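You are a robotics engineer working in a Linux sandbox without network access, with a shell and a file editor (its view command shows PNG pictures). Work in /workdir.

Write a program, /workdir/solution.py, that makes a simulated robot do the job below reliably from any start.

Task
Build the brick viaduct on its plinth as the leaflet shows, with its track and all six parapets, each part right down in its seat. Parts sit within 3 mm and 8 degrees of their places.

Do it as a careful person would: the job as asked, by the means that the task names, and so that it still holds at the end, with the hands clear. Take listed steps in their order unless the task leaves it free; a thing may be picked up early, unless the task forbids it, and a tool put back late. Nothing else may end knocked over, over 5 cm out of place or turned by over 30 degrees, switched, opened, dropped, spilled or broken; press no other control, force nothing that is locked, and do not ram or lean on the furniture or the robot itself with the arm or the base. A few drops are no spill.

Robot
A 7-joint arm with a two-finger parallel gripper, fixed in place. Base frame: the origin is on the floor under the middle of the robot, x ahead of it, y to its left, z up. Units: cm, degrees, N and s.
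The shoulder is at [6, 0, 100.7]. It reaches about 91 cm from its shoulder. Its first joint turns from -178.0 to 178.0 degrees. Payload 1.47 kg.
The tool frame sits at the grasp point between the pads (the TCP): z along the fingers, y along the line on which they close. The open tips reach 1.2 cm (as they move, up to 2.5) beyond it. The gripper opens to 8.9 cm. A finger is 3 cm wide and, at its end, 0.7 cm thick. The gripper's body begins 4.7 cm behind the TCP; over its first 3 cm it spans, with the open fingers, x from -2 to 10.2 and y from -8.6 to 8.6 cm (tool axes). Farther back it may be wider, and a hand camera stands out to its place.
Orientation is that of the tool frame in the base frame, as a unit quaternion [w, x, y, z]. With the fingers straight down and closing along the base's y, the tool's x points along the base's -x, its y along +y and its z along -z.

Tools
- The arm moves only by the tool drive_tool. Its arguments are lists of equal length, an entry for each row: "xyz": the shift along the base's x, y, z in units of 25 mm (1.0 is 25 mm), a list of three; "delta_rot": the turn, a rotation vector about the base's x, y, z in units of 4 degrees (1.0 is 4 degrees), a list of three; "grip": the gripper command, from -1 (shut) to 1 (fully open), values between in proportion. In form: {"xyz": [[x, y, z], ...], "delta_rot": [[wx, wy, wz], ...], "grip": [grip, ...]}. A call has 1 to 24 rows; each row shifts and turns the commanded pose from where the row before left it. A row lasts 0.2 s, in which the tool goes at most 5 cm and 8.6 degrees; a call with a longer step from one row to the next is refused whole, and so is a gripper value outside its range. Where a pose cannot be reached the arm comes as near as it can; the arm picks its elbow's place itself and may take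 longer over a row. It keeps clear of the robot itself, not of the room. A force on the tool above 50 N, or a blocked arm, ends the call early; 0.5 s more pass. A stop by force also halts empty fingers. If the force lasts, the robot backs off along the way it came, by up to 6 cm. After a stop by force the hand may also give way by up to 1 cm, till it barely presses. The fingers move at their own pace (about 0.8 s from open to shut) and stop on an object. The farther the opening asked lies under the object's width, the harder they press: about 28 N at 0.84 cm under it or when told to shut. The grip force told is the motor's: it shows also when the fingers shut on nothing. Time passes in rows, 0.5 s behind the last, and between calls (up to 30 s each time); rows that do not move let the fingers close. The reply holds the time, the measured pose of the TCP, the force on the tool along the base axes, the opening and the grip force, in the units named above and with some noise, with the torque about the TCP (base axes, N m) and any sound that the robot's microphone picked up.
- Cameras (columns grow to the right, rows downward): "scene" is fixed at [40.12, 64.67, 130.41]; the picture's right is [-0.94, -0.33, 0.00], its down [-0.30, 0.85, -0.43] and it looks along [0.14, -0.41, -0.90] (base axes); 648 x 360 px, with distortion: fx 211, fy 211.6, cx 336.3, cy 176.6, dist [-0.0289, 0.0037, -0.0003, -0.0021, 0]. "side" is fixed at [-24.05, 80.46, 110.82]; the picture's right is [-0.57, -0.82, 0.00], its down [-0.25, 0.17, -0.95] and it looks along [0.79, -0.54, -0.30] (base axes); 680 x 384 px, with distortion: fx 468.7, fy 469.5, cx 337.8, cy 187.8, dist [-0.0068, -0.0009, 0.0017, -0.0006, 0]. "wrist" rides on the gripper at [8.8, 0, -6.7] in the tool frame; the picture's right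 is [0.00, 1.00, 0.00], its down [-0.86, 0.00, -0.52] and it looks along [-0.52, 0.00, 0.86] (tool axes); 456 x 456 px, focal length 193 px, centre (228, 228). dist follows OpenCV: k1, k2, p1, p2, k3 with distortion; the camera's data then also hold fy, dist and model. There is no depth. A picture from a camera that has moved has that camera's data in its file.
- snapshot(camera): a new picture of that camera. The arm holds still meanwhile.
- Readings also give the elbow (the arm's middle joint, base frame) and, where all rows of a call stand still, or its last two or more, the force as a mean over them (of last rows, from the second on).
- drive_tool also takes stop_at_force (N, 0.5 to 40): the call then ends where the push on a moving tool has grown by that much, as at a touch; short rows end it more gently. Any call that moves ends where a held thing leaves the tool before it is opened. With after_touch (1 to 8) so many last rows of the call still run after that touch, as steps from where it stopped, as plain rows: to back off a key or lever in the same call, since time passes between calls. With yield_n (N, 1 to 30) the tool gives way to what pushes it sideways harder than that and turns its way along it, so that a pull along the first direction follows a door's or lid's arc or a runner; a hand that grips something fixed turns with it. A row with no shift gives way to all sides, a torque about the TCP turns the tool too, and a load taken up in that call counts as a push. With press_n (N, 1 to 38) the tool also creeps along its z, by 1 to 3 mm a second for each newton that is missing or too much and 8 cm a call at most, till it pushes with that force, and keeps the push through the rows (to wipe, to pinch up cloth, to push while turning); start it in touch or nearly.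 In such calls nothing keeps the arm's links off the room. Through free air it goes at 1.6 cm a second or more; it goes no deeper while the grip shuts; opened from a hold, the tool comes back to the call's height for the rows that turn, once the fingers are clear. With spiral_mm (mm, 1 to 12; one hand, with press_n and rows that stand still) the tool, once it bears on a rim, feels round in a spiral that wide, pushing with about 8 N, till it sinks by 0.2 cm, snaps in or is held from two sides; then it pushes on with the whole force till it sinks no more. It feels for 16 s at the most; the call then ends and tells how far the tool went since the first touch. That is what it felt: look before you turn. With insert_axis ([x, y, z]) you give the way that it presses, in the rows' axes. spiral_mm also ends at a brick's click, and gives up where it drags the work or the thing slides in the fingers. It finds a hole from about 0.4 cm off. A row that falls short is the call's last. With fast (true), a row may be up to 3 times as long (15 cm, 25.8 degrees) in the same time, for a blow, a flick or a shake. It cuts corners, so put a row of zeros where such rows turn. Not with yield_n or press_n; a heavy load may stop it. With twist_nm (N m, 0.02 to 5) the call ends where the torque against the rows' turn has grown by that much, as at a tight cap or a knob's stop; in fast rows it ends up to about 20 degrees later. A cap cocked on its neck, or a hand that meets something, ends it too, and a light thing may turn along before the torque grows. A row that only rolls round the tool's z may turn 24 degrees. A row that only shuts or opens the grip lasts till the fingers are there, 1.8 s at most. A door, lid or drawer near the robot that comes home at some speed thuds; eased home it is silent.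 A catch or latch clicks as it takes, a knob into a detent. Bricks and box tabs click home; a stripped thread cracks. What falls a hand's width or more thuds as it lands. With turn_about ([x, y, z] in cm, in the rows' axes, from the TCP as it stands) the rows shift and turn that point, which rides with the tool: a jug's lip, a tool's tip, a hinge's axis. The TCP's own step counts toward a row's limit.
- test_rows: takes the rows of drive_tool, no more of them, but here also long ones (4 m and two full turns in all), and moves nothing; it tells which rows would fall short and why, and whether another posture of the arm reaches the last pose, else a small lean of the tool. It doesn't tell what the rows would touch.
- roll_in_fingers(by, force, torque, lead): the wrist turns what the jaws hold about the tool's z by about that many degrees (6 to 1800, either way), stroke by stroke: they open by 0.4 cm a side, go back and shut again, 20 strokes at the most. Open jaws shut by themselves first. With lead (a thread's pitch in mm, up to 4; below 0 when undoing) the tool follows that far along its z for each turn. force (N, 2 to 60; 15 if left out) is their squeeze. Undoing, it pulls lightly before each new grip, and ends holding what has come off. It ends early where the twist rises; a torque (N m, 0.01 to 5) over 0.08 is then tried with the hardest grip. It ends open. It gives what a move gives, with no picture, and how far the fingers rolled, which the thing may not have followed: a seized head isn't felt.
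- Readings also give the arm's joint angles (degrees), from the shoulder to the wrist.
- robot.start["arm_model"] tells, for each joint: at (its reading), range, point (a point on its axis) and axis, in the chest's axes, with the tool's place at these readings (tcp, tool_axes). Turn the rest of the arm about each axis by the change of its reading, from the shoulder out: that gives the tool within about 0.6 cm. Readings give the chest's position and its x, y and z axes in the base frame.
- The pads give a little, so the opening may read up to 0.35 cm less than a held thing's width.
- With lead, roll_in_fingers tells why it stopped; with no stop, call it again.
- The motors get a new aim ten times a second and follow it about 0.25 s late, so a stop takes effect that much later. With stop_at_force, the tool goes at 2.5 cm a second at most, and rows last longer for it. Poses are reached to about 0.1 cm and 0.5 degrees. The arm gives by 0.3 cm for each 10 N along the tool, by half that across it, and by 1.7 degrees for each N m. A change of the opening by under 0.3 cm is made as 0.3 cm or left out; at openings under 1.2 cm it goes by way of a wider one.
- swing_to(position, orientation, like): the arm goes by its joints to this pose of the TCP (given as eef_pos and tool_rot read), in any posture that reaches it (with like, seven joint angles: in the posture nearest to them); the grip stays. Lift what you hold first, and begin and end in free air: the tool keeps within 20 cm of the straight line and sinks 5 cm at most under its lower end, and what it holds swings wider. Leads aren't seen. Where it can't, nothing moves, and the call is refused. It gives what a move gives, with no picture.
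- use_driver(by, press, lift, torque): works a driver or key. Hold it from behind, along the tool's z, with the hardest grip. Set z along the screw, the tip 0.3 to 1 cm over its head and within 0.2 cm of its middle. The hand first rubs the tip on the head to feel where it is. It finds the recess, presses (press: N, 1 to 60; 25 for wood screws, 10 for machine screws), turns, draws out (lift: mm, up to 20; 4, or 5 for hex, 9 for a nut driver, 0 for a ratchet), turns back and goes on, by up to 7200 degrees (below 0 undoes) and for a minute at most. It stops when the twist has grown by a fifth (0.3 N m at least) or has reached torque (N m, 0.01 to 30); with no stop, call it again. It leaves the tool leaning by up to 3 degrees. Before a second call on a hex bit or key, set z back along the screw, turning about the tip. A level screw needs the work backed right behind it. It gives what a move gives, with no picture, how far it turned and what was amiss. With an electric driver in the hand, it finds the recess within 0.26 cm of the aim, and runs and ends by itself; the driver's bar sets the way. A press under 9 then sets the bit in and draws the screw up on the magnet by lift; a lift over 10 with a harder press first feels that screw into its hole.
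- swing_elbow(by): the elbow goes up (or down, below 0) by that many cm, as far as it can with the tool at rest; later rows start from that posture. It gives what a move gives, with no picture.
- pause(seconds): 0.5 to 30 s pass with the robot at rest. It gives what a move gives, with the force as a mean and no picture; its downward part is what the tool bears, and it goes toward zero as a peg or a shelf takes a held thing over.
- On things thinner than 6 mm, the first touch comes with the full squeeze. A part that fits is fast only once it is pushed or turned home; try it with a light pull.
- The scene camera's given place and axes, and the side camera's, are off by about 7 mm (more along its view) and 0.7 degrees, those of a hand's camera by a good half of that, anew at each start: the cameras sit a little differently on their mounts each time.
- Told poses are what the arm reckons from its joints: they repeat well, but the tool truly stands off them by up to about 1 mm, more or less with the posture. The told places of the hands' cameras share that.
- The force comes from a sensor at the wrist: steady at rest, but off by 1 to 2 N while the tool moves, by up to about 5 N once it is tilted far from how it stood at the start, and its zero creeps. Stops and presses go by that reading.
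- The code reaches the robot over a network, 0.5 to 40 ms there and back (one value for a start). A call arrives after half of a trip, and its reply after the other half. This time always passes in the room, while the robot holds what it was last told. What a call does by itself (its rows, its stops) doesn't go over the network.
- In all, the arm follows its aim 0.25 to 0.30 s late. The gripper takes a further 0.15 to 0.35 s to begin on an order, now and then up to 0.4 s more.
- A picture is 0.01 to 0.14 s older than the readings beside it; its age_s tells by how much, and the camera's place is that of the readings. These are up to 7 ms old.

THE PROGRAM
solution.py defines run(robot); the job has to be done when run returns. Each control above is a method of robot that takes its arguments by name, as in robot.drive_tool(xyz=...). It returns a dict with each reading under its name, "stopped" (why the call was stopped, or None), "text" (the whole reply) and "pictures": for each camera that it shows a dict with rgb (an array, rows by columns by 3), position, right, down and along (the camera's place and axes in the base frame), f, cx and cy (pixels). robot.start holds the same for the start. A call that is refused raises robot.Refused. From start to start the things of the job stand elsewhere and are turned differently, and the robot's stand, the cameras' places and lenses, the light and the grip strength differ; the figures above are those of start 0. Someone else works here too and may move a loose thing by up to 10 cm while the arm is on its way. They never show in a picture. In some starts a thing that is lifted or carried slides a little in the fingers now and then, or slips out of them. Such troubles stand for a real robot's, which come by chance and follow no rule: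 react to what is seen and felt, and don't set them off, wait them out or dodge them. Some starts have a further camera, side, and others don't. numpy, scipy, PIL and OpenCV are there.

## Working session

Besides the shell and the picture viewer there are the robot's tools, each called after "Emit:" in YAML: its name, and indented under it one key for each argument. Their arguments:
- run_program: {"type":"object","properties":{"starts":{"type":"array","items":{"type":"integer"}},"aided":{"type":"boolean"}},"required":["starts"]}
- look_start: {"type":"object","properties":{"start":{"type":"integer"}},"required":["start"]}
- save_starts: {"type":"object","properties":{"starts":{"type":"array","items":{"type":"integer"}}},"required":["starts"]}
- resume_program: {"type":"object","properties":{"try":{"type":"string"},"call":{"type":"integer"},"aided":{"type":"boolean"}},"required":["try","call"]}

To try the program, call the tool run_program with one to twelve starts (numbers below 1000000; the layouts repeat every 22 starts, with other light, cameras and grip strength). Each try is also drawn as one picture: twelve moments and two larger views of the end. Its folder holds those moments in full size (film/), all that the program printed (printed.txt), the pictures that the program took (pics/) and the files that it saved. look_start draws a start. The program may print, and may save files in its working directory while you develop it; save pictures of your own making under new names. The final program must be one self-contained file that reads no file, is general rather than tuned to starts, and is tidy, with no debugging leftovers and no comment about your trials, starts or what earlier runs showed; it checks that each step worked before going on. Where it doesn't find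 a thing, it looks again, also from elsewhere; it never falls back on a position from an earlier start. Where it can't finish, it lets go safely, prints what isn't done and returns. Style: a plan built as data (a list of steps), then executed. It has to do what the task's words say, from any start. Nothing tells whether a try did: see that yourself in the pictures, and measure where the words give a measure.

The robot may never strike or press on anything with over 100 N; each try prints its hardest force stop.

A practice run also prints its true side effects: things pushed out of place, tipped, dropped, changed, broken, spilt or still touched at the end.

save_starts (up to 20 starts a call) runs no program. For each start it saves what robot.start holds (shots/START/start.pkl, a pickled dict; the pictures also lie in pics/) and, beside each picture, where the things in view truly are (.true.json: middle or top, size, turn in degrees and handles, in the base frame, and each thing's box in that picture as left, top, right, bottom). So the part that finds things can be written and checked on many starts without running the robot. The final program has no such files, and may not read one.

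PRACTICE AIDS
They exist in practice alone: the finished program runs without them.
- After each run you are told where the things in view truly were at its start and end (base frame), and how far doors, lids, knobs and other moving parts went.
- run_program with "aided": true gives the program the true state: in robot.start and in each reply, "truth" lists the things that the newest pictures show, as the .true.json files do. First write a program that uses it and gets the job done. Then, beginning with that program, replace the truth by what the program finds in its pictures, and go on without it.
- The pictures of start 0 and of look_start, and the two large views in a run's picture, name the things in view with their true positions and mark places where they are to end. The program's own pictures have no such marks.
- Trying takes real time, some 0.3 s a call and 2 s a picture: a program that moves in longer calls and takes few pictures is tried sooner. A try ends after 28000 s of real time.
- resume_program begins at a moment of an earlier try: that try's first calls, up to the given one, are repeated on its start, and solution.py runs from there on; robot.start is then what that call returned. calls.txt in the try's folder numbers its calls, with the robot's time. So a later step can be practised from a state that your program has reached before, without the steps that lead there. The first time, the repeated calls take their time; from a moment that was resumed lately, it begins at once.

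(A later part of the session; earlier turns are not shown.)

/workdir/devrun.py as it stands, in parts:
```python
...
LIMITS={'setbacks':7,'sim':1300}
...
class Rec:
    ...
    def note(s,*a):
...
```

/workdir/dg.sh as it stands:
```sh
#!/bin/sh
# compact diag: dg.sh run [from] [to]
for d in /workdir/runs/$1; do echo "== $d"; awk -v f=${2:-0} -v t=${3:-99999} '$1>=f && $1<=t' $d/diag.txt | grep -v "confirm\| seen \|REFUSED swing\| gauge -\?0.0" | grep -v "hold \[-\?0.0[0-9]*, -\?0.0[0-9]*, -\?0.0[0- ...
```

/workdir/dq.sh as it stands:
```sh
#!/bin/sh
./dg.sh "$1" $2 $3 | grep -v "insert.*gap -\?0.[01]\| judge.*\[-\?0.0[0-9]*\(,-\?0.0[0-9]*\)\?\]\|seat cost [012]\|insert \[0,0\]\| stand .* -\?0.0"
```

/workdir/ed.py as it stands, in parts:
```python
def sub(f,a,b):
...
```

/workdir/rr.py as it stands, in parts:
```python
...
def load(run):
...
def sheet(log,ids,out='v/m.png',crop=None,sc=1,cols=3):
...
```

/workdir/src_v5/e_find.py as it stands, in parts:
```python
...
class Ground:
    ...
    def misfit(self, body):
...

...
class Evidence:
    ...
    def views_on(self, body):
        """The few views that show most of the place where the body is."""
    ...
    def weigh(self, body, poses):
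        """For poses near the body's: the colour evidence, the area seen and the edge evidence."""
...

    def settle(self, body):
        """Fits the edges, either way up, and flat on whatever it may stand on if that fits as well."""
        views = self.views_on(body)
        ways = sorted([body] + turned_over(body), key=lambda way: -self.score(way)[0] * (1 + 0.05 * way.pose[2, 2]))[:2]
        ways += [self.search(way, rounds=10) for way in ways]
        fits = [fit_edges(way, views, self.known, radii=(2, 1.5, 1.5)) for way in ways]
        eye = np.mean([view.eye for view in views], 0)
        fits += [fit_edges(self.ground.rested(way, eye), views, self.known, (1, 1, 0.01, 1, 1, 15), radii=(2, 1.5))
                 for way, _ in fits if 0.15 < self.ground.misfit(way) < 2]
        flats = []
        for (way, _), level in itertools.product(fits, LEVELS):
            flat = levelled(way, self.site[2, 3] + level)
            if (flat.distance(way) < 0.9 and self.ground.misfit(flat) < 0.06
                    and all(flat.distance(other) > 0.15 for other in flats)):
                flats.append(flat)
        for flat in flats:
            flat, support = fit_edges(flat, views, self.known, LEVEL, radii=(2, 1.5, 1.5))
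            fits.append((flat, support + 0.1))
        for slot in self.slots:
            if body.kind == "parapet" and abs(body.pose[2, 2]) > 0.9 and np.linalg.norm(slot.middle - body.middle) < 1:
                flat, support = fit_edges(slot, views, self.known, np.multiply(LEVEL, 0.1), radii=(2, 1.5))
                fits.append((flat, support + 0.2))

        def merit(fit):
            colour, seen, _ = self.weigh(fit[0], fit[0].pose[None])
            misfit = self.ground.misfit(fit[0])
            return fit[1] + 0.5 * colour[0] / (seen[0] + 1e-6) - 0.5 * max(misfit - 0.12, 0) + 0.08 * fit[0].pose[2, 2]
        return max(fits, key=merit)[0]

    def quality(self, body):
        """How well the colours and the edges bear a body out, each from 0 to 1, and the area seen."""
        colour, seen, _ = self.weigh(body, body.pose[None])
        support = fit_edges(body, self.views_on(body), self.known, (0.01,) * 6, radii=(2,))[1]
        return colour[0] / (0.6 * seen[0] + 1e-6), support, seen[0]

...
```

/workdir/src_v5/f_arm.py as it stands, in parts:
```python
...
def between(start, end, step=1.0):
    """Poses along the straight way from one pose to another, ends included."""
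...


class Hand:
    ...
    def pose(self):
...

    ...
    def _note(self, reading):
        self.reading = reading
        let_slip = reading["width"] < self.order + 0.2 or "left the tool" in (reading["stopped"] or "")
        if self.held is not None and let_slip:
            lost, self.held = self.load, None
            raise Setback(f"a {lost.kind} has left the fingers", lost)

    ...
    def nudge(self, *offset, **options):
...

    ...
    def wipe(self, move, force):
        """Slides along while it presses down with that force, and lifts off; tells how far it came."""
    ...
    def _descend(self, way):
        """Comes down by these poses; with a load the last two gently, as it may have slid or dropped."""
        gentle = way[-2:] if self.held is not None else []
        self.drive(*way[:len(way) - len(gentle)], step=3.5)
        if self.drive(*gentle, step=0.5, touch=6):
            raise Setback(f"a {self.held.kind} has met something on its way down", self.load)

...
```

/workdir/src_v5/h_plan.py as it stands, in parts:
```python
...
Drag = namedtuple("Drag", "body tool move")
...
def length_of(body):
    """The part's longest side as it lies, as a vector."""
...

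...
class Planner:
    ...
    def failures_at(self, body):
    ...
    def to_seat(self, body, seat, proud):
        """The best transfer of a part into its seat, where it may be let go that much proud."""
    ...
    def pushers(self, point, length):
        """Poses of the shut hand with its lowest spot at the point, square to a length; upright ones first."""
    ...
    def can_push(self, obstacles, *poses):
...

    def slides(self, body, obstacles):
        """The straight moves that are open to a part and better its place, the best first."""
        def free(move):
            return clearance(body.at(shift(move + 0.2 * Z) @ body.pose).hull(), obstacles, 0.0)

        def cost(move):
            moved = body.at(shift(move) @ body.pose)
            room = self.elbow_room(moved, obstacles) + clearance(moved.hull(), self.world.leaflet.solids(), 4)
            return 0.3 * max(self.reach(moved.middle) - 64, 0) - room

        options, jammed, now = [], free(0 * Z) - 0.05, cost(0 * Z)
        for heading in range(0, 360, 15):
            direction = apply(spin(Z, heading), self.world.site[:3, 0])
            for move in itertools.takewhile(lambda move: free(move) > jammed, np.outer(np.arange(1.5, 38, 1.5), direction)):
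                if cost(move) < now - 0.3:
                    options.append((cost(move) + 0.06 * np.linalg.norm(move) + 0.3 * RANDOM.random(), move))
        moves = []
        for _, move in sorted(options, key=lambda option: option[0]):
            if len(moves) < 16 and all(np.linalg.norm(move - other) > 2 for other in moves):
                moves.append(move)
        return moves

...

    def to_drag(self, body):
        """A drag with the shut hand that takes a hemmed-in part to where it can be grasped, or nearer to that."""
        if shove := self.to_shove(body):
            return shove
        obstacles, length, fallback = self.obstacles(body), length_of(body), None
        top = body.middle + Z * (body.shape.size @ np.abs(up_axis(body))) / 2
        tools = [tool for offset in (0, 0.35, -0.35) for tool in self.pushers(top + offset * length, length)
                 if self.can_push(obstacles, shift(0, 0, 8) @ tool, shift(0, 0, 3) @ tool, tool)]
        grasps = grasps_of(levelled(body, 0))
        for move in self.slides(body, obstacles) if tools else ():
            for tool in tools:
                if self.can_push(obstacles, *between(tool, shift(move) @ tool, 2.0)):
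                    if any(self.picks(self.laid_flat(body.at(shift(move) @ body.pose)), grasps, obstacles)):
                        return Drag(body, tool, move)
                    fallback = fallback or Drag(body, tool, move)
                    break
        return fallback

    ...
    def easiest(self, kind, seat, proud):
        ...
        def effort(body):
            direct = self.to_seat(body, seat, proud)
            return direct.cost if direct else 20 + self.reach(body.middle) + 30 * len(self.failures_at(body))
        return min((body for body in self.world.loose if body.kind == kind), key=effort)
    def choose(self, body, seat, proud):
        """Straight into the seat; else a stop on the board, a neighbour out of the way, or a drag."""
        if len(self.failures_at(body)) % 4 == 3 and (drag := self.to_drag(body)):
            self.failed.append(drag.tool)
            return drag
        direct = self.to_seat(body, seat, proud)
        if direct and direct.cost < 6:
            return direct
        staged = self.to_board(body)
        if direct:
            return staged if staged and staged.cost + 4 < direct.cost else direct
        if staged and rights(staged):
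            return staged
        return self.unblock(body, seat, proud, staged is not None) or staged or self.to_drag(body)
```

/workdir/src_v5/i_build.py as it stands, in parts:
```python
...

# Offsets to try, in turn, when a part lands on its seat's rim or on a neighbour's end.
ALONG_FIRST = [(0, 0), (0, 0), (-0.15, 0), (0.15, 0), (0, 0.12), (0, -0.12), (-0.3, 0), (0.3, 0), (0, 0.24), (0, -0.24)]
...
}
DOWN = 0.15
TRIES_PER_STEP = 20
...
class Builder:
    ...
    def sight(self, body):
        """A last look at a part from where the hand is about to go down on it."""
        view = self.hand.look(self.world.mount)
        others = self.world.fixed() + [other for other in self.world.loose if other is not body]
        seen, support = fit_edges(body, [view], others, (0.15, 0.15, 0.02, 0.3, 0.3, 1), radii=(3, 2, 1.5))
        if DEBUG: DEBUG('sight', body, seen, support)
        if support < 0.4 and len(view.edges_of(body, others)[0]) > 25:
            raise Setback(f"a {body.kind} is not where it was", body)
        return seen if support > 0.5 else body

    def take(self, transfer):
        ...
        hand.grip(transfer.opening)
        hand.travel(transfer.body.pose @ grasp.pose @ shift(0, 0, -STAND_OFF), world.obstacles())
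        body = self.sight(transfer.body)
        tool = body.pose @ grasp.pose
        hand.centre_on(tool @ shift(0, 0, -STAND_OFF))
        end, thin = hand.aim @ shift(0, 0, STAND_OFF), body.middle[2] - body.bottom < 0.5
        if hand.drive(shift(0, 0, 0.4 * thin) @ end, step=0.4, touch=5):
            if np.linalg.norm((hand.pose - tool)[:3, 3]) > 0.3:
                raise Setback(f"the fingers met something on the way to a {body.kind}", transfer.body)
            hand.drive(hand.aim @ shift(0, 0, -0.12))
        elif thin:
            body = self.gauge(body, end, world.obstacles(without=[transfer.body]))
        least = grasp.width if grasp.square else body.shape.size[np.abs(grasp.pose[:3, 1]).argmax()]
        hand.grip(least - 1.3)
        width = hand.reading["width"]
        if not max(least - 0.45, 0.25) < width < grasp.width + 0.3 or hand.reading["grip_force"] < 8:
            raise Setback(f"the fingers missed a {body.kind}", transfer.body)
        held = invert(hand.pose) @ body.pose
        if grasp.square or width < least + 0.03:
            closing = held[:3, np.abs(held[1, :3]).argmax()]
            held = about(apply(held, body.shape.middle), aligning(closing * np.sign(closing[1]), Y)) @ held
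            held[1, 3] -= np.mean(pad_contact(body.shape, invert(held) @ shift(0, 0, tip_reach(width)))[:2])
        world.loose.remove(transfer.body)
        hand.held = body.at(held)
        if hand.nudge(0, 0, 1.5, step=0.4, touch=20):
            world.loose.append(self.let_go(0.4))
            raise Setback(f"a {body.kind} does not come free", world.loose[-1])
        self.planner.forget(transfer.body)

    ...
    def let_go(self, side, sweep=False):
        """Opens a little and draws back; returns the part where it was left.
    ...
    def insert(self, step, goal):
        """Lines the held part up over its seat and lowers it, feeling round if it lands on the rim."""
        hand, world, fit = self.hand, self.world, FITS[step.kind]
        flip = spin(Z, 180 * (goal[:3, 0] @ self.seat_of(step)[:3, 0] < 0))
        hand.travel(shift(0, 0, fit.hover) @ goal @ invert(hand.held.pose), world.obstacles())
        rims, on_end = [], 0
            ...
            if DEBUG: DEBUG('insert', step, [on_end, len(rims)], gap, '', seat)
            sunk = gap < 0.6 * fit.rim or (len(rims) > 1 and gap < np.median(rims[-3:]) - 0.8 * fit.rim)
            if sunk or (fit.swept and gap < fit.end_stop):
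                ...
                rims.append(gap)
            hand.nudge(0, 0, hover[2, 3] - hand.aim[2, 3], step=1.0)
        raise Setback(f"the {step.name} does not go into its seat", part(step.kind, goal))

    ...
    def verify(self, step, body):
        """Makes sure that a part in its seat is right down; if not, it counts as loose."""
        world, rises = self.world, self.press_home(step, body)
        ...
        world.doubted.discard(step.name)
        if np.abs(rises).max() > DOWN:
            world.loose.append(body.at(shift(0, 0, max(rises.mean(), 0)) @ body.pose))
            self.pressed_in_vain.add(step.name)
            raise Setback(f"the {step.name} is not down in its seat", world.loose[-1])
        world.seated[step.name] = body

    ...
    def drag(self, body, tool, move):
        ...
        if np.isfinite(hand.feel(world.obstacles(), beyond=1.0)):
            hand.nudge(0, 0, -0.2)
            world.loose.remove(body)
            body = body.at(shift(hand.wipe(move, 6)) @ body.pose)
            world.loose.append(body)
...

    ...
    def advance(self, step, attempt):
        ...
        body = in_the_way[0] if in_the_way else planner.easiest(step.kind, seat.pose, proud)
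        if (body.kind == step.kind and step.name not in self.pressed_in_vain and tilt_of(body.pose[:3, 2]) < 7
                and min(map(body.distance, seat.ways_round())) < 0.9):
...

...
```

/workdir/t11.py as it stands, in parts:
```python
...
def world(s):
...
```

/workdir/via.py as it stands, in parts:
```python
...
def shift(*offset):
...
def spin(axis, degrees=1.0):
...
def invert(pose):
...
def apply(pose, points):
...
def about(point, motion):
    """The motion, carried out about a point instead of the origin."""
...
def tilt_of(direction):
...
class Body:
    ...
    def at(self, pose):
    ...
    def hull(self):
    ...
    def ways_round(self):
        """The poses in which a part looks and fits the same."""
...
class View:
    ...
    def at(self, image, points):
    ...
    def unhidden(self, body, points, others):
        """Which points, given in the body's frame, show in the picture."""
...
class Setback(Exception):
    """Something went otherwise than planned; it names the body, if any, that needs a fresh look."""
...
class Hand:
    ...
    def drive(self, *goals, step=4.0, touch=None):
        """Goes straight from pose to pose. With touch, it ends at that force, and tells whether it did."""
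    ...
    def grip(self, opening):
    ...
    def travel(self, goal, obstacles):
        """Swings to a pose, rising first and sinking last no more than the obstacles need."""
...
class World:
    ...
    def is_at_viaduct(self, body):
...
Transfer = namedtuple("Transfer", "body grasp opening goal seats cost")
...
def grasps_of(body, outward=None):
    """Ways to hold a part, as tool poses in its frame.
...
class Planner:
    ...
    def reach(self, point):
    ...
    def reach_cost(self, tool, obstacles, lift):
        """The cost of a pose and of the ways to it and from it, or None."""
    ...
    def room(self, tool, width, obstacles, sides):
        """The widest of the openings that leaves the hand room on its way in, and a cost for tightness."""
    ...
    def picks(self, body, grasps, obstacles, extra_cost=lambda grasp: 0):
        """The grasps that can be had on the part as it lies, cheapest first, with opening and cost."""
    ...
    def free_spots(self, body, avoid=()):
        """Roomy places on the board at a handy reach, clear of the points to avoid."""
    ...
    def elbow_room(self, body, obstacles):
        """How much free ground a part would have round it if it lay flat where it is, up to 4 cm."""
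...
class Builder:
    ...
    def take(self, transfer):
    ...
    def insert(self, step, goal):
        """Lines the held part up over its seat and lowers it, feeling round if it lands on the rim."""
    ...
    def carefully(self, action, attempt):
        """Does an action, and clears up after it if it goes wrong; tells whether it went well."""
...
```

```bash
cd /workdir; python - <<'E'
from ed import *
# insertion: learn the rim's height from a probe that is off the seat on purpose
between('i_build.py','# Offsets to try, in turn','DOWN = 0.15','''# Offsets to try, in turn, when a part lands on its seat's rim or on a neighbour's end. The second one is
# wide of the seat, and so tells how high the rim is for a part that may have slid in the fingers.
ALONG_FIRST = [(0, 0), (0, 0.4), (0, 0), (-0.15, 0), (0.15, 0), (0, 0.12), (0, -0.12),
               (-0.3, 0), (0.3, 0), (0, 0.24), (0, -0.24)]
ACROSS_FIRST = [(0, 0), (0, 0.3), (0, 0), (0, -0.12), (0, 0.12), (0.15, 0), (-0.15, 0), (0, -0.24), (0, 0.24)]
END_PROBES = np.array([(0, 0), (0, 0), (0.13, 0), (-0.13, 0), (0.26, 0), (-0.26, 0)])

# Per kind: the height over its seat from which it is lined up, how proud the fingers may have to let it go,
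# how high it stands on the seat's rim, the height above which it has landed on a neighbour's end instead,
# the rim probes, whether the seat is an open channel, and where along it the part is pressed home.
Fit = namedtuple("Fit", "hover proud rim end_stop probes channel presses")
FITS = {
    "abutment": Fit(1.8, 0, 0.7, np.inf, ALONG_FIRST, False, (-0.5,)),
    "pier": Fit(1.8, 0, 0.7, np.inf, ALONG_FIRST, False, (0,)),
    "arch": Fit(6.2, 0, 4.7, np.inf, ALONG_FIRST, False, (0,)),
    "deck": Fit(2.0, 0, 0.4, 0.7, ACROSS_FIRST, False, (0,)),
    "track": Fit(2.0, 0.25, 0.38, 0.47, ACROSS_FIRST, True, (-4.5, 4.5)),
    "parapet": Fit(2.4, 0, 0.38, 1.1, ACROSS_FIRST, False, (-2.6, 2.6)),
}
''')
between('i_build.py','            sunk = gap < 0.6 * fit.rim','            hand.nudge(0, 0, hover[2, 3]','''            sunk = gap < 0.6 * fit.rim or hand.pose[2, 3] < max(rims, default=-np.inf) - 0.75 * fit.rim
            if sunk or (fit.channel and gap < fit.end_stop):
                return self.let_go(0.4, sweep=not sunk)
            if gap > fit.end_stop:
                on_end += 1
            else:
                rims.append(hand.pose[2, 3])
''')
sub('i_build.py','''        if np.abs(rises).max() > DOWN:
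            world.loose''','''        astray = FITS[step.kind].channel and abs(apply(invert(world.site @ step.place), body.middle)[0]) > 0.2
        if astray or np.abs(rises).max() > DOWN:
            world.loose''')
sub('i_build.py','is not down in its seat"','is not right in its seat"')
sub('i_build.py','"""Makes sure that a part in its seat is right down; if not','"""Makes sure that a part is in its seat and right down; if not')
sub('i_build.py','hand.wipe(move, 6)','hand.wipe(move, 4)')
sub('i_build.py','hand.nudge(0, 0, -0.2)\n','hand.nudge(0, 0, -0.1)\n')
sub('i_build.py','tilt_of(body.pose[:3, 2]) < 7','tilt_of(body.pose[:3, 2]) < 10')
# sliding a track home
sub('h_plan.py','''    def to_drag(self, body):''','''    def to_slide_home(self, body, seat):
        """A drag for a track that lies along the decks: it takes the end that is farther off to its place."""
        goal, obstacles = min(body.at(seat).ways_round(), key=body.distance), self.obstacles(body)
        spots = body.shape.hull[1] * Z + np.outer((-4.5, 4.5), X)
        ends, off = apply(body.pose, spots), apply(invert(goal.pose) @ body.pose, spots) - spots
        if body.kind != "track" or body.pose[2, 2] < 0.9 or (np.abs(off[:, 1:]) > (2.3, 1.5)).any():
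            return None
        end = (np.linalg.norm(off[:, :2], axis=1) - 0.01 * off[:, 0] * spots[:, 0]).argmax()
        move = -goal.pose[:3, :2] @ off[end, :2]
        return next((Drag(body, tool, move) for tool in self.pushers(ends[end], length_of(body))
                     if self.can_drag(obstacles, tool, move)), None)

    def to_drag(self, body):''')
sub('h_plan.py','''    def slides(self, body, obstacles):''','''    def can_drag(self, obstacles, tool, move):
        return (self.can_push(obstacles, shift(0, 0, 8) @ tool, shift(0, 0, 3) @ tool, tool)
                and self.can_push(obstacles, *between(tool, shift(move) @ tool, 2.0)))

    def slides(self, body, obstacles):''')
between('h_plan.py','''        """Straight into the seat; else a stop''','''        direct = self.to_seat(body, seat, proud)
        if direct and''','''        """Straight into the seat; else a stop on the board, a neighbour out of the way, or a drag."""
        failures = len(self.failures_at(body))
        drag = failures % 5 != 4 and self.to_slide_home(body, seat)
        if drag := drag or (failures % 4 == 3 and not self.world.is_at_viaduct(body) and self.to_drag(body)):
            self.failed.append(drag.tool)
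            return drag
''')
# which side of a track is up
sub('e_find.py','''    def settle(self, body):''','''    def pattern(self, body):
        """For a track, from -1 to 1: how well the side that lies up, patterned or plain, fits its pose."""
        if body.kind != "track" or abs(body.pose[2, 2]) < 0.8:
            return 0.0
        up = np.sign(body.pose[2, 2])
        points = np.array(list(itertools.product(np.linspace(-6, 6, 20), np.linspace(-0.6, 0.6, 5), [0.4 + 0.45 * up])))
        grain = np.concatenate([view.at(view.grain, apply(body.pose, points[view.unhidden(body, points, self.known)]))
                                for view in self.views_on(body)])
        return up * np.clip((np.abs(grain) - 0.25).sum() / (0.1 * len(grain) + 1), -1, 1)

    def settle(self, body):''')
between('e_find.py','        def merit(fit):','    def quality(self','''        def merit(way, support):
            colour, seen, _ = self.weigh(way, way.pose[None])
            return (support + 0.5 * colour[0] / (seen[0] + 1e-6) - 0.5 * max(self.ground.misfit(way) - 0.12, 0)
                    + 0.08 * way.pose[2, 2] + 0.15 * self.pattern(way))
        return max(fits, key=lambda fit: merit(*fit))[0]

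''')
for f,pairs in {'f_arm.py':[('f"a {lost.kind} has','f"the {lost.kind} has'),('f"a {self.held.kind} has','f"the {self.held.kind} has')],
 'i_build.py':[('f"a {body.kind} is not where','f"the {body.kind} is not where'),('way to a {body.kind}','way to the {body.kind}'),('missed a {body.kind}','missed the {body.kind}'),('f"a {body.kind} does not','f"the {body.kind} does not')]}.items():
    for a,b in pairs: sub(f,a,b)
E
sh mk.sh; python q12.py 026_start8 329 338 356 365; python q12.py 025_start11 901
```

```text
   confirm tra(-4.39,0.13,13.47 y1 t6) [  0.87   0.63 124.83]
026_start8 329 missing [] doubt set() ['tra(-4.39,0.13,13.47 y1 t6)'] 2s
  plan tra(-4.39,0.13,13.47 y1 t6) drag [-2.4 -0. ] t0
   confirm tra(-4.40,0.12,13.49 y1 t7) [  0.88   0.67 126.44]
026_start8 338 missing [] doubt set() ['tra(-4.40,0.12,13.49 y1 t7)'] 1s
  plan tra(-4.40,0.12,13.49 y1 t7) drag [-2.4 -0. ] t0
   confirm tra(-4.32,0.05,13.46 y-0 t7) [  0.88   0.65 125.31]
026_start8 356 missing [] doubt set() ['tra(-4.32,0.05,13.46 y-0 t7)'] 1s
  plan tra(-4.32,0.05,13.46 y-0 t7) drag [-2.5 -0. ] t0
   confirm tra(-4.34,0.07,13.50 y-0 t7) [  0.89   0.65 125.69]
026_start8 365 missing [] doubt set() ['tra(-4.34,0.07,13.50 y-0 t7)'] 1s
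  plan tra(-4.34,0.07,13.50 y-0 t7) drag [-2.5 -0. ] t0
   confirm tra(6.69,-0.41,13.49 y-0 t7) [ 0.76  0.85 98.73]
025_start11 901 missing [] doubt set() ['tra(6.69,-0.41,13.49 y-0 t7)'] 2s
  plan tra(6.69,-0.41,13.49 y-0 t7) drag [0.1 0.4] t0
```

```bash
cd /workdir; cat > exp4.py <<'E'
"""recovery practice: parts are turned on their backs first, and tracks are let fall on the decks"""
import numpy as np,itertools,exp3
def main(via,rec,flips,chance=None,on_deck=2):
    from types import SimpleNamespace as NS
    V=NS(**vars(via)); g=np.random.default_rng(int(rec.start['pictures']['wrist']['rgb'].sum()))
    explore=via.Builder.explore; insert=via.Builder.insert; left=[on_deck]
    def flip(b,body):
        P,w,h=b.planner,b.world,b.hand; obs=P.obstacles(body); spots=P.free_spots(body)[:5]
        gs=[x for x in via.grasps_of(body) if abs(x.pose[1,1])>0.99 and 30<via.tilt_of(-x.pose[:3,2])<50]
        for grasp,opening,_,_ in P.picks(body,gs,obs,lambda x:-0.8*abs(x.pose[0,3])):
            for sign,spot,yaw in itertools.product((1,-1),spots,range(0,360,30)):
                s=body.at(spot@via.spin(V.Z,yaw)@via.spin(V.Y,sign*108)@via.shift(-body.shape.middle)); s=s.at(via.shift(0,0,spot[2,3]+0.4-s.bottom)@s.pose); tool=s.pose@grasp.pose
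                if via.tilt_of(-tool[:3,2])>80: continue
                land=body.at(spot@via.spin(V.Z,yaw)@via.shift(sign*body.shape.size[0]*0.35,0,0.1))
                if P.elbow_room(land,obs)>1.5 and P.room(tool,grasp.width,obs,(0.6,))[0] and P.reach_cost(tool,obs,4) is not None:
                    b.take(via.Transfer(body,grasp,opening,s.pose,False,0)); h.travel(via.shift(0,0,3)@tool,w.obstacles()); h.drive(tool,step=0.4,touch=3)
                    lost=b.let_go(1.0); rec.note('FLIP',body.kind); raise via.Setback('flipped',lost)
        rec.note('no flip')
    def ex(self):
        explore(self)
        for kind in flips:
            body=min((x for x in self.world.loose if x.kind==kind and x.pose[2,2]>0.999),key=lambda x:abs(self.planner.reach(x.middle)-50),default=None)
            body and self.carefully(lambda:flip(self,body),0)
    def ins(self,step,goal):
        if step.kind=='track' and left[0]>0 and g.random()<0.8:
            left[0]-=1; h=self.hand; d=g.uniform(-1,1,4)*(3,0.9,1,9); mid=goal[:3,3]
            pose=via.shift(self.world.site[:3,:3]@np.r_[d[:2],3+d[2]])@via.about(mid,via.spin(V.Z,d[3]))@goal
            h.travel(pose@via.invert(h.held.pose),self.world.obstacles()); lost=h.load; h.grip(h.reading['width']+0.9); rec.note('DROP on deck',d.round(1)); raise via.Setback('the track has left the fingers',lost)
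        return insert(self,step,goal)
    via.Builder.explore=ex; via.Builder.insert=ins
    exp3.main(via,rec,chance or {})
E
cat > solution.py <<'E'
import sys; sys.path.insert(0,'/workdir')
import devrun,exp4
devrun.LIMITS.update(setbacks=22,sim=2600)
def run(robot):
    k=int(robot.start['pictures']['wrist']['rgb'].sum())%2
    devrun.run(robot,lambda via,rec:exp4.main(via,rec,['track',['deck','parapet'][k]]))
E
```

```text
(no output)
```

Emit:
run_program:
  starts: [18,21,110,119]
  aided: true

```text
start 18: the program ran to its end; ended at 2602 s after 1606 calls; force stops 1, the hardest at 50 N; side effects: none; picture: runs/027_start18/film.png
truly, at the start (base frame, cm): viaduct abutment middle [14.6, 50.9, 81.6], turned 47.0 degrees; viaduct pier middle [20.7, 52.7, 80.6], turned 43.0 degrees; viaduct track middle [21.2, 33.9, 76.3], turned -45.0 degrees; viaduct abutment middle [21.2, 65.1, 81.6], turned -45.0 degrees; viaduct pier middle [2.0, 59.3, 80.6], turned -153.0 degrees; viaduct track middle [33.2, 21.9, 76.3], turned -45.0 degrees; viaduct arch middle [60.8, 25.5, 77.6], turned -45.0 degrees; deck slab middle [-4.7, 55.5, 75.8], turned -35.0 degrees; parapet wall middle [44.3, 8.8, 76.4], turned -45.0 degrees; parapet wall middle [63.9, 10.8, 76.0], turned -141.0 degrees; viaduct arch middle [68.9, 17.3, 77.6], turned -45.0 degrees; deck slab middle [12.0, 61.7, 75.8], turned 32.0 degrees; parapet wall middle [70.1, 4.5, 74.3], turned 17.0 degrees; parapet wall middle [55.4, 3.3, 76.4], turned -45.0 degrees; viaduct arch middle [51.5, 15.8, 77.6], turned -144.0 degrees; deck slab middle [9.1, 40.4, 75.8], turned 59.0 degrees
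truly, at the end (base frame, cm): viaduct abutment middle [48.5, 28.7, 83.0], turned 135.0 degrees; viaduct pier middle [41.4, 35.7, 82.0], turned -45.0 degrees; viaduct track middle [43.0, 34.2, 88.5], turned -45.0 degrees; viaduct abutment middle [27.9, 49.2, 83.0], turned -45.0 degrees; viaduct pier middle [35.0, 42.1, 82.0], turned 135.0 degrees; viaduct track middle [33.8, 44.1, 88.7], turned -46.0 degrees; viaduct arch middle [44.6, 32.6, 85.2], turned -45.0 degrees; deck slab middle [38.3, 39.0, 87.8], turned -45.0 degrees; parapet wall middle [30.2, 43.7, 88.8], turned -46.0 degrees; parapet wall middle [43.0, 30.9, 88.8], turned 136.0 degrees; viaduct arch middle [31.9, 45.3, 85.2], turned -45.0 degrees; deck slab middle [31.9, 45.3, 87.8], turned -46.0 degrees; parapet wall middle [4.6, 52.0, 76.0], turned -105.0 degrees; parapet wall middle [46.2, 34.2, 88.8], turned 135.0 degrees; viaduct arch middle [38.3, 38.9, 85.2], turned 135.0 degrees; deck slab middle [44.6, 32.5, 87.8], turned 135.0 degrees
flipped
the arch is not where it was
the track has left the fingers
the left track is not right in its seat
the track has left the fingers
the left track is not right in its seat
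CAP
calls 1607 sim 2602 real 2028 cpu 300

start 21: the program ran to its end; ended at 2602 s after 1500 calls; force stops 1, the hardest at 63 N; side effects: vd deck1 on the floor; picture: runs/027_start21/film.png
truly, at the start (base frame, cm): viaduct abutment middle [61.0, 39.0, 81.6], turned -90.0 degrees; viaduct pier middle [62.7, 24.3, 80.6], turned 5.0 degrees; viaduct track middle [39.0, 9.0, 76.3], turned -90.0 degrees; viaduct abutment middle [54.1, 27.1, 81.6], turned -173.0 degrees; viaduct pier middle [54.9, 21.4, 80.6], turned -98.0 degrees; viaduct track middle [39.0, -8.0, 76.3], turned -90.0 degrees; viaduct arch middle [57.1, -23.1, 77.6], turned 21.0 degrees; deck slab middle [34.8, 44.8, 75.5], turned -56.0 degrees; parapet wall middle [37.5, -25.1, 76.4], turned -90.0 degrees; parapet wall middle [37.5, -36.9, 76.4], turned -90.0 degrees; viaduct arch middle [42.2, -45.7, 76.4], turned -11.0 degrees; deck slab middle [38.3, 32.7, 75.8], turned -104.0 degrees; parapet wall middle [41.5, -25.1, 76.4], turned -90.0 degrees; parapet wall middle [41.5, -36.9, 76.4], turned -90.0 degrees; viaduct arch middle [53.8, -34.2, 77.6], turned 123.0 degrees; deck slab middle [40.5, 22.5, 75.8], turned 0.0 degrees
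truly, at the end (base frame, cm): viaduct abutment middle [45.2, 16.1, 79.1], turned -81.0 degrees; viaduct pier middle [47.2, 5.3, 79.3], turned 90.0 degrees; viaduct track middle [32.1, -6.0, 74.4], turned -89.0 degrees; viaduct abutment middle [46.3, -14.5, 79.2], turned 90.0 degrees; viaduct pier middle [46.9, -3.9, 79.2], turned -90.0 degrees; viaduct track middle [56.5, 32.2, 75.6], turned 35.0 degrees; viaduct arch middle [42.7, -8.6, 78.1], turned 89.0 degrees; deck slab middle [62.8, 28.7, 75.8], turned -92.0 degrees; parapet wall middle [55.9, 9.5, 78.0], turned -90.0 degrees; parapet wall middle [54.8, 9.5, 77.7], turned -91.0 degrees; viaduct arch middle [42.5, 0.7, 77.9], turned -93.0 degrees; deck slab middle [48.4, 5.3, 0.6], turned -127.0 degrees; parapet wall middle [41.5, -25.1, 76.4], turned -90.0 degrees; parapet wall middle [41.5, -36.9, 76.4], turned -90.0 degrees; viaduct arch middle [42.9, 10.1, 78.3], turned 93.0 degrees; deck slab middle [37.0, 23.5, 75.8], turned 174.0 degrees
flipped
flipped
the pier has left the fingers
the track has left the fingers
the track has left the fingers
the hand fell short
CAP
calls 1501 sim 2602 real 1978 cpu 458

start 110: the program ran to its end; ended at 2412 s after 1465 calls; force stops 0; side effects: none; picture: runs/027_start110/film.png
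truly, at the start (base frame, cm): viaduct abutment middle [33.4, 64.2, 81.6], turned 90.0 degrees; viaduct pier middle [33.5, 51.1, 80.6], turned 60.0 degrees; viaduct track middle [42.4, 26.9, 76.3], turned -45.0 degrees; viaduct abutment middle [40.8, 48.3, 81.6], turned 165.0 degrees; viaduct pier middle [45.8, 53.6, 80.6], turned -92.0 degrees; viaduct track middle [54.4, 14.8, 76.3], turned -45.0 degrees; viaduct arch middle [84.1, 12.9, 77.6], turned 141.0 degrees; deck slab middle [19.3, 53.0, 75.7], turned 26.0 degrees; parapet wall middle [65.5, 1.7, 76.4], turned -45.0 degrees; parapet wall middle [79.4, 19.2, 76.0], turned -153.0 degrees; viaduct arch middle [88.8, -0.1, 77.0], turned -167.0 degrees; deck slab middle [26.0, 43.9, 75.8], turned -98.0 degrees; parapet wall middle [68.3, 4.5, 76.4], turned -45.0 degrees; parapet wall middle [82.1, -9.0, 74.8], turned -130.0 degrees; viaduct arch middle [80.3, 8.1, 77.6], turned -45.0 degrees; deck slab middle [33.9, 37.5, 75.8], turned 45.0 degrees
truly, at the end (base frame, cm): viaduct abutment middle [69.6, 21.6, 83.0], turned 135.0 degrees; viaduct pier middle [62.6, 28.7, 82.0], turned 135.0 degrees; viaduct track middle [54.6, 36.7, 88.5], turned -45.0 degrees; viaduct abutment middle [49.1, 42.1, 83.0], turned -45.0 degrees; viaduct pier middle [56.2, 35.0, 82.0], turned -45.0 degrees; viaduct track middle [64.1, 27.2, 88.4], turned 135.0 degrees; viaduct arch middle [59.4, 31.9, 85.2], turned 135.0 degrees; deck slab middle [62.1, 22.9, 78.0], turned 158.0 degrees; parapet wall middle [71.7, 30.8, 75.5], turned 123.0 degrees; parapet wall middle [79.4, 19.2, 76.0], turned -153.0 degrees; viaduct arch middle [65.7, 25.5, 85.2], turned 135.0 degrees; deck slab middle [59.4, 31.9, 87.8], turned -45.0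 degrees; parapet wall middle [54.7, 39.9, 88.8], turned -45.0 degrees; parapet wall middle [68.6, 28.3, 78.2], turned 128.0 degrees; viaduct arch middle [53.0, 38.3, 85.2], turned -45.0 degrees; deck slab middle [53.0, 38.3, 87.8], turned 135.0 degrees
flipped
flipped
the arch has left the fingers
the fingers missed the deck
the deck has left the fingers
the track has left the fingers
CAP
calls 1465 sim 2412 real 1917 cpu 334

start 119: the program ran to its end; ended at 2605 s after 1468 calls; force stops 0; side effects: vd parapet21 on the floor; picture: runs/027_start119/film.png
truly, at the start (base frame, cm): viaduct abutment middle [29.7, 56.6, 81.6], turned -45.0 degrees; viaduct pier middle [16.6, 52.7, 79.4], turned -24.0 degrees; viaduct track middle [35.4, 19.8, 76.3], turned -45.0 degrees; viaduct abutment middle [32.8, 38.8, 81.6], turned 41.0 degrees; viaduct pier middle [41.3, 46.7, 80.6], turned 40.0 degrees; viaduct track middle [47.4, 7.8, 76.3], turned -45.0 degrees; viaduct arch middle [68.5, 7.8, 77.6], turned 55.0 degrees; deck slab middle [10.2, 39.3, 75.8], turned 56.0 degrees; parapet wall middle [58.4, -5.4, 76.4], turned -45.0 degrees; parapet wall middle [81.7, -9.9, 74.8], turned 63.0 degrees; viaduct arch middle [87.3, -1.5, 77.0], turned -4.0 degrees; deck slab middle [28.4, 45.3, 75.8], turned 51.0 degrees; parapet wall middle [61.2, -2.5, 76.4], turned -45.0 degrees; parapet wall middle [69.6, -10.9, 76.4], turned -45.0 degrees; viaduct arch middle [73.2, 1.1, 77.6], turned -45.0 degrees; deck slab middle [26.9, 30.4, 75.8], turned 45.0 degrees
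truly, at the end (base frame, cm): viaduct abutment middle [35.1, 29.9, 79.1], turned -52.0 degrees; viaduct pier middle [50.3, 14.3, 78.9], turned -27.0 degrees; viaduct track middle [32.5, 16.9, 75.6], turned -55.0 degrees; viaduct abutment middle [58.3, 6.6, 79.1], turned 148.0 degrees; viaduct pier middle [42.7, 23.2, 79.3], turned -49.0 degrees; viaduct track middle [42.2, 6.6, 75.6], turned -39.0 degrees; viaduct arch middle [42.5, 16.4, 78.0], turned 112.0 degrees; deck slab middle [33.0, 20.6, 76.6], turned 122.0 degrees; parapet wall middle [64.6, 24.3, 75.5], turned -44.0 degrees; parapet wall middle [81.7, -9.9, 74.8], turned 63.0 degrees; viaduct arch middle [52.2, 8.2, 77.8], turned -32.0 degrees; deck slab middle [38.1, 13.9, 76.8], turned 111.0 degrees; parapet wall middle [60.4, 20.1, 78.2], turned -44.0 degrees; parapet wall middle [27.4, 14.7, 74.3], turned -70.0 degrees; viaduct arch middle [36.8, 24.2, 78.5], turned -52.0 degrees; deck slab middle [44.5, 19.5, 76.1], turned 115.0 degrees
flipped
the abutment has left the fingers
the abutment has left the fingers
the pier has left the fingers
the arch has left the fingers
the track is not where it was
CAP
calls 1469 sim 2605 real 1976 cpu 399
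```

```bash
cd /workdir; ./dq.sh 027_start21 | head -70
```

```text
== /workdir/runs/027_start21
 50 114 gauge -0.24
 61 136 FLIP track
 61 136 !! flipped
 86 178 FLIP deck
 86 178 !! flipped
 156 285 STOP stopped in row 5: the held thing left the tool; the commanded pose is now the measured one
 156 285 !! the pier has left the fingers
 222 376 P pie(-21.7,-8.60,3.00 y-4 t84) seat cost 6.0 w2.0 o3.8 t52>32 sq1
 399 645 P dec(-33.0,-16.07,0.60 y90 t180) dec(-36.00,-12.00,4.46 y90 t90) cost 5.6 w5.6 o7.4 t32>58 sq1
 412 665 hold [-0.34,0.0,0.23] [0.1,0.3,0.0] [0.87,0.81,1.03,0.88,0.78] e[-0.01,0.04,-0.05] t90
 427 688 P dec(-36.0,-11.99,4.46 y-16 t90) dec(-33.00,-7.00,0.60 y120 t0) cost 5.4 w5.6 o7.4 t46>44 sq1
 477 768 P tra(8.4,-15.49,1.10 y-0 t0) seat cost 3.2 w2.5 o4.3 t0>0 sq1
 491 790 STOP the held thing left the tool; the commanded pose is now the measured one
 491 790 !! the track has left the fingers
 501 801 P tra(-9.7,-0.20,14.22 y164 t12) drag [3.1,1.6] t0
 517 825 P tra(-8.6,0.59,14.22 y163 t6) drag [1.6,-1.8] t0
 533 848 P tra(-7.4,-0.50,14.19 y166 t12) drag [0.8,1.8] t0
 549 870 P tra(-6.9,0.69,13.65 y164 t0) drag [-0.1,-1.9] t0
 565 892 P tra(-7.0,-0.38,13.66 y154 t1) seat cost 7.6 w2.5 o4.3 t1>0 sq1
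 578 914 DROP on deck [-0.5 -0.5 -0.4 -0.2]
 578 914 !! the track has left the fingers
 588 929 P tra(-7.3,-0.62,13.92 y-1 t3) drag [0.5,0.7] t0
 604 951 P tra(-7.1,-0.08,13.91 y-2 t9) drag [0.4,0.3] t0
 626 982 rub 0.24
 633 995 judge tra(-6.9,-0.06,13.30 y-2 t0) 0 [0.12,0.1] e[-0.03,-0.06,-0.32] t0
 647 1015 P tra(-9.0,-9.54,0.40 y-0 t180) tra(-33.00,-9.50,6.73 y30 t90) cost 6.2 w2.5 o4.3 t32>58 sq1
 651 1024 STOP stopped in row 4: the force on the tool passed its limit at 63 N (the readings are from after the stop); the c
 651 1024 !! the hand fell short
 653 1027 P tra(-9.0,-9.54,0.40 y-0 t180) tra(-33.00,-9.50,6.73 y-150 t90) cost 7.5 w2.5 o4.3 t20>70 sq1
 661 1037 gauge 0.76
 663 1039 !! the fingers missed the track
 680 1064 P tra(-9.1,-8.70,0.27 y8 t179) drag [-15.9,-4.3] t0
 699 1103 P tra(-18.8,-10.16,0.40 y6 t180) tra(-33.00,-9.50,6.73 y30 t90) cost 6.2 w2.5 o4.3 t32>58 sq1
 732 1153 P tra(-32.9,-9.45,6.73 y123 t90) seat cost 9.8 w2.5 o4.3 t58>32 sq1
 762 1199 judge tra(6.6,-0.08,13.30 y-0 t0) 0 [-0.21,-0.07] e[-0.08,0.03,-0.02] t0
 762 1199 !! the right track is not right in its seat
 773 1216 P tra(6.7,-0.01,13.35 y0 t0) drag [-0.0,-0.2] t0
 798 1253 judge tra(6.7,-0.18,13.30 y0 t0) 0 [-0.2,-0.06] e[-0.0,-0.07,-0.02] t0
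 798 1253 !! the right track is not right in its seat
 809 1270 P tra(6.7,-0.12,13.37 y0 t2) drag [-0.0,0.1] t0
 834 1307 judge tra(6.9,-0.09,13.30 y1 t0) 0 [-0.16,-0.04] e[0.09,0.02,-0.02] t0
 834 1307 !! the right track is not right in its seat
 845 1319 P tra(6.8,-0.00,13.30 y0 t1) drag [-0.1,-0.2] t0
 870 1357 judge tra(6.7,-0.12,13.30 y0 t0) 0 [-0.21,-0.06] e[-0.06,-0.01,-0.02] t0
 870 1357 !! the right track is not right in its seat
 881 1370 P tra(6.8,-0.03,13.39 y0 t1) drag [-0.0,-0.1] t0
 906 1410 judge tra(6.7,-0.15,13.30 y0 t0) 0 [-0.19,-0.07] e[-0.06,-0.05,-0.02] t0
 906 1410 !! the right track is not right in its seat
 917 1427 P tra(6.8,-0.11,13.36 y0 t1) drag [0.0,-9.0] t0
 938 1464 judge dec(9.0,0.09,12.55 y180 t0) 0 [-inf] 
 938 1464 !! the right deck is not right in its seat
 962 1507 P dec(-0.2,8.32,0.60 y-2 t180) drag [-28.5,0.0] t0
 990 1561 judge arc(9.0,0.05,9.95 y180 t0) 0 [-inf] 
 990 1561 !! the right arch is not right in its seat
1003 1577 MISSING ['arch']
1031 1630 MISSING ['arch']
1047 1661 MISSING ['arch']
1052 1682 judge arc(9.0,0.03,9.95 y0 t0) 0 [-inf] 
1052 1682 !! no arch is in sight
1086 1730 MISSING ['arch']
1104 1764 MISSING ['arch']
1109 1785 judge arc(9.0,0.03,9.95 y0 t0) 0 [-inf] 
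1109 1785 !! no arch is in sight
1141 1828 MISSING ['arch']
1158 1858 MISSING ['arch']
1165 1882 judge arc(9.0,0.03,9.95 y0 t0) 0 [-inf] 
1165 1882 !! no arch is in sight
1196 1931 MISSING ['arch']
1212 1963 MISSING ['arch']
```

```bash
cd /workdir; ./dq.sh 027_start119 | head -75
```

```text
== /workdir/runs/027_start119
 50 127 gauge -inf
 59 142 FLIP track
 59 142 !! flipped
 72 156 no flip
 109 212 STOP the held thing left the tool; the commanded pose is now the measured one
 109 212 !! the abutment has left the fingers
 122 228 MISSING ['deck']
 166 308 P abu(-33.7,-3.51,3.57 y89 t79) abu(-24.00,0.50,6.45 y-30 t0) cost 4.0 w4.0 o5.8 t21>58 sq1
 209 386 STOP the held thing left the tool; the commanded pose is now the measured one
 209 386 !! the abutment has left the fingers
 228 427 P abu(13.8,-9.26,3.14 y90 t104) seat cost 7.2 w5.2 o7.0 t72>32 sq1
 248 461 insert [0,1] gap 0.82 seat [0.02,0.02]
 276 498 STOP stopped in row 6: the held thing left the tool; the commanded pose is now the measured one
 276 498 !! the pier has left the fingers
 323 569 P pie(-47.0,5.45,1.43 y169 t90) pie(-27.00,0.50,5.45 y120 t0) cost 5.3 w2.0 o3.8 t20>70 sq1
 386 658 STOP stopped in row 5: the held thing left the tool; the commanded pose is now the measured one
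 386 658 !! the arch has left the fingers
 457 776 P arc(43.2,6.12,1.74 y41 t9) seat cost 3.8 w4.0 o5.8 t23>32 sq1
 518 872 hold [0.02,0.03,0.42] [0.0,0.3,0.2] [0.88,1.0,1.05,1.0,0.84] e[-0.04,0.04,-0.09] t0
 553 923 P tra(-8.5,-15.49,1.10 y0 t0) seat cost 3.0 w2.5 o4.3 t0>0 sq1
 592 978 P tra(8.6,-9.68,0.40 y1 t180) tra(-33.00,-2.00,6.73 y-180 t90) cost 6.1 w2.5 o4.3 t20>70 sq1
 597 986 sight [-0.01,-0.01,0.0] 0.12 e[-0.02,-0.01,-0.03] t180
 597 986 !! the track is not where it was
 612 1004 P tra(9.6,-11.46,0.40 y10 t180) tra(-33.00,-2.00,6.73 y-180 t90) cost 7.4 w2.5 o4.3 t20>70 sq1
 644 1059 P tra(-38.2,-4.93,0.40 y30 t0) seat cost 3.0 w2.5 o4.3 t0>0 sq1
 655 1077 STOP the held thing left the tool; the commanded pose is now the measured one
 655 1077 !! the track has left the fingers
 682 1118 P tra(-20.3,4.07,2.04 y22 t15) seat cost 3.1 w2.5 o4.3 t15>0 sq1
 695 1142 DROP on deck [ 0.1 -0.1 0.7 8.9]
 695 1142 !! the track has left the fingers
 705 1154 P tra(6.7,0.06,13.51 y10 t4) drag [0.1,-0.7] t0
 721 1183 P tra(6.7,-0.23,13.87 y10 t5) drag [-0.1,1.1] t0
 737 1209 P tra(6.7,0.21,13.83 y7 t5) drag [0.1,-0.7] t0
 753 1235 P tra(6.7,-0.05,13.77 y8 t5) drag [-0.0,0.8] t0
 794 1297 judge tra(6.7,0.10,13.30 y0 t0) 0 [-0.06,-inf] e[-0.1,-0.05,0.17] t3
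 794 1297 !! the right track is not right in its seat
 805 1311 P tra(6.8,0.14,13.30 y0 t2) drag [-0.0,-0.1] t0
 830 1352 judge tra(6.8,0.02,13.30 y1 t0) 0 [-0.04,-0.35] e[-0.09,0.02,0.17] t3
 830 1352 !! the right track is not right in its seat
 841 1366 P tra(6.7,0.08,13.45 y0 t1) drag [0.0,0.0] t0
 866 1409 judge tra(6.7,0.02,13.30 y1 t0) 0 [-0.05,-0.34] e[-0.1,0.01,0.17] t3
 866 1409 !! the right track is not right in its seat
 877 1423 P tra(6.8,0.08,13.39 y1 t1) drag [-0.0,0.0] t0
 902 1465 judge tra(6.8,0.03,13.30 y1 t0) 0 [-0.05,-0.34] e[-0.09,0.02,0.17] t3
 902 1465 !! the right track is not right in its seat
 913 1482 P tra(6.8,0.10,13.44 y1 t2) drag [-0.0,-0.0] t0
 938 1521 judge tra(6.7,0.08,13.30 y1 t0) 0 [-0.02,-inf] e[-0.06,-0.0,0.17] t3
 938 1521 !! the right track is not right in its seat
 949 1539 P tra(6.7,0.04,13.32 y-0 t3) seat cost 9.8 w2.5 o4.3 t7>10 sq1
 974 1576 judge tra(6.7,0.12,13.30 y0 t0) 0 [-0.03,-inf] e[-0.03,0.04,0.07] t3
 974 1576 !! the right track is not right in its seat
 985 1590 P tra(6.8,0.13,13.21 y0 t2) drag [-0.0,-0.1] t0
1010 1632 judge tra(6.7,0.04,13.30 y1 t0) 0 [-0.06,-inf] e[-0.05,-0.04,0.07] t3
1010 1632 !! the right track is not right in its seat
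1099 1776 judge par(8.8,2.46,13.60 y1 t0) 0 [-inf,-inf] e[-0.16,0.05,0.47] t0
1099 1776 !! the far right parapet is not right in its seat
1116 1803 !! the fingers missed the parapet
1127 1818 P tra(6.7,0.06,13.26 y1 t2) drag [-5.2,-9.1] t12
1151 1867 P par(9.0,1.40,13.14 y0 t99) drag [-4.5,7.8] t12
1165 1898 P tra(6.7,-0.35,13.38 y-3 t2) drag [0.0,-9.0] t12
1188 1938 P tra(6.7,-0.04,13.38 y-0 t1) drag [0.0,-9.0] t12
1212 1988 MISSING ['parapet']
1220 2013 judge par(9.0,2.37,13.60 y0 t0) 0 [-inf,-inf] 
1246 2054 judge par(8.9,2.44,13.60 y0 t0) 0 [-inf,-inf] 
1246 2054 !! the far right parapet is not right in its seat
1257 2070 MISSING ['parapet','parapet']
1285 2132 MISSING ['parapet','parapet']
1301 2170 MISSING ['track','parapet','parapet']
1309 2213 judge par(9.0,2.37,13.60 y0 t0) 0 [-inf,-inf] 
1323 2236 MISSING ['track','parapet','parapet']
1323 2236 P par(25.4,-5.78,0.29 y2 t90) par(-33.00,-2.00,4.39 y90 t90) cost 8.2 w1.7 o2.9 t20>70 sq1
1336 2270 STOP the held thing left the tool; the commanded pose is now the measured one
1336 2270 !! the parapet has left the fingers
1346 2282 MISSING ['track','parapet']
```

```bash
cd /workdir; ./dg.sh 027_start21 0 800 | grep "judge\|gauge" | cut -c1-100; ./dg.sh 027_start119 200 800 | grep "judge\|insert" | cut -c1-100; python - <<'E'
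import rr
s,log=rr.load('027_start119')
rr.sheet(log,[560,680,700,752,800,804],sc=1)
E
```

```text
 50 114 gauge -0.24
 123 234 judge abu(-14.4,0.00,7.85 y0 t0) 0 [0.01] e[0.04,0.01,0.03] t0
 146 269 judge abu(14.5,-0.01,7.85 y-180 t0) 0 [-0.01] e[0.01,-0.0,0.03] t0
 180 315 judge abu(-14.4,0.00,7.85 y0 t0) 0 [0.0] e[0.04,0.01,0.03] t0
 186 324 judge abu(14.5,-0.01,7.85 y-180 t0) 0 [-0.01] e[0.01,-0.0,0.03] t0
 211 360 judge pie(-4.4,0.04,6.85 y-180 t0) 0 [-0.03] e[0.04,0.04,0.03] t0
 248 415 judge pie(4.5,0.07,6.85 y0 t0) 0 [-0.02] e[0.03,0.08,0.03] t0
 273 451 judge arc(-9.0,0.05,9.95 y-0 t0) 0 [-0.04] e[-0.01,-0.04,-0.06] t0
 297 488 judge arc(-0.0,0.03,9.95 y0 t0) 0 [-0.0] e[-0.01,-0.07,-0.06] t0
 322 524 judge arc(9.0,0.05,9.95 y180 t0) 0 [-0.04] e[0.0,-0.05,-0.07] t0
 355 572 judge dec(-0.0,0.11,12.55 y0 t0) 0 [-0.05] e[-0.06,0.02,-0.06] t0
 388 624 judge dec(-9.0,0.10,12.55 y0 t0) 0 [-0.03] e[0.04,0.01,-0.07] t0
 477 768 judge dec(9.0,0.09,12.55 y180 t0) 0 [-0.01] e[0.02,-0.0,-0.06] t0
 633 995 judge tra(-6.9,-0.06,13.30 y-2 t0) 0 [0.12,0.1] e[-0.03,-0.06,-0.32] t0
 637 1002 judge dec(9.0,0.09,12.55 y180 t0) 0 [-0.04] e[0.02,-0.0,-0.06] t0
 661 1037 gauge 0.76
 762 1199 judge tra(6.6,-0.08,13.30 y-0 t0) 0 [-0.21,-0.07] e[-0.08,0.03,-0.02] t0
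 798 1253 judge tra(6.7,-0.18,13.30 y0 t0) 0 [-0.2,-0.06] e[-0.0,-0.07,-0.02] t0
 243 456 insert [0,0] gap 0.71 seat [0.03,0.0]
 248 461 insert [0,1] gap 0.82 seat [0.02,0.02]
 253 467 insert [0,2] gap -0.03 seat [0.0,0.05]
 261 478 judge abu(14.5,-0.09,7.85 y-180 t0) 0 [0.01] e[-0.09,-0.02,0.02] t0
 267 486 judge abu(-14.5,0.02,7.85 y0 t0) 0 [0.0] e[-0.08,-0.01,0.02] t0
 304 545 insert [0,0] gap -0.01 seat [-0.03,-0.03]
 312 554 judge pie(-4.5,0.02,6.85 y0 t0) 0 [-0.01] e[-0.13,0.0,0.02] t0
 368 633 insert [0,0] gap -0.06 seat [0.07,0.04]
 376 643 judge pie(4.5,0.01,6.85 y-180 t0) 0 [-0.01] e[-0.02,0.07,0.02] t0
 412 708 insert [0,0] gap 0.1 seat [-0.03,0.01]
 420 718 judge arc(-8.9,0.00,9.95 y1 t0) 0 [-0.02] e[-0.02,-0.02,-0.08] t0
 436 747 insert [0,0] gap 0.08 seat [0.01,0.03]
 444 757 judge arc(0.0,0.06,9.95 y-180 t0) 0 [-0.0] e[-0.07,0.05,-0.08] t0
 473 803 insert [0,0] gap 0.02 seat [0.01,-0.02]
 481 814 judge arc(9.0,0.03,9.95 y0 t0) 0 [-0.0] e[-0.04,-0.05,-0.08] t0
 498 841 insert [0,0] gap 0.05 seat [0.02,0.03]
 506 852 judge dec(-0.0,-0.00,12.55 y-180 t0) 0 [-0.01] e[0.01,-0.02,-0.08] t0
 521 878 insert [0,0] gap -0.03 seat [-0.02,-0.01]
 529 888 judge dec(-9.0,-0.00,12.55 y-180 t0) 0 [0.01] e[0.02,0.05,-0.08] t0
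 545 913 insert [0,0] gap 0.02 seat [0.01,0.04]
 553 923 judge dec(9.0,0.09,12.55 y0 t0) 0 [-0.03] e[-0.02,0.01,-0.08] t0
 571 951 insert [0,0] gap 0.13 seat [0.01,0.02]
 582 967 judge tra(-6.7,0.09,13.30 y1 t0) 0 [-0.04,-0.06] e[-0.07,0.07,-0.03] t0
 783 1281 insert [0,0] gap 0.06 seat [-0.01,0.1]
 794 1297 judge tra(6.7,0.10,13.30 y0 t0) 0 [-0.06,-inf] e[-0.1,-0.05,0.17] t3
```

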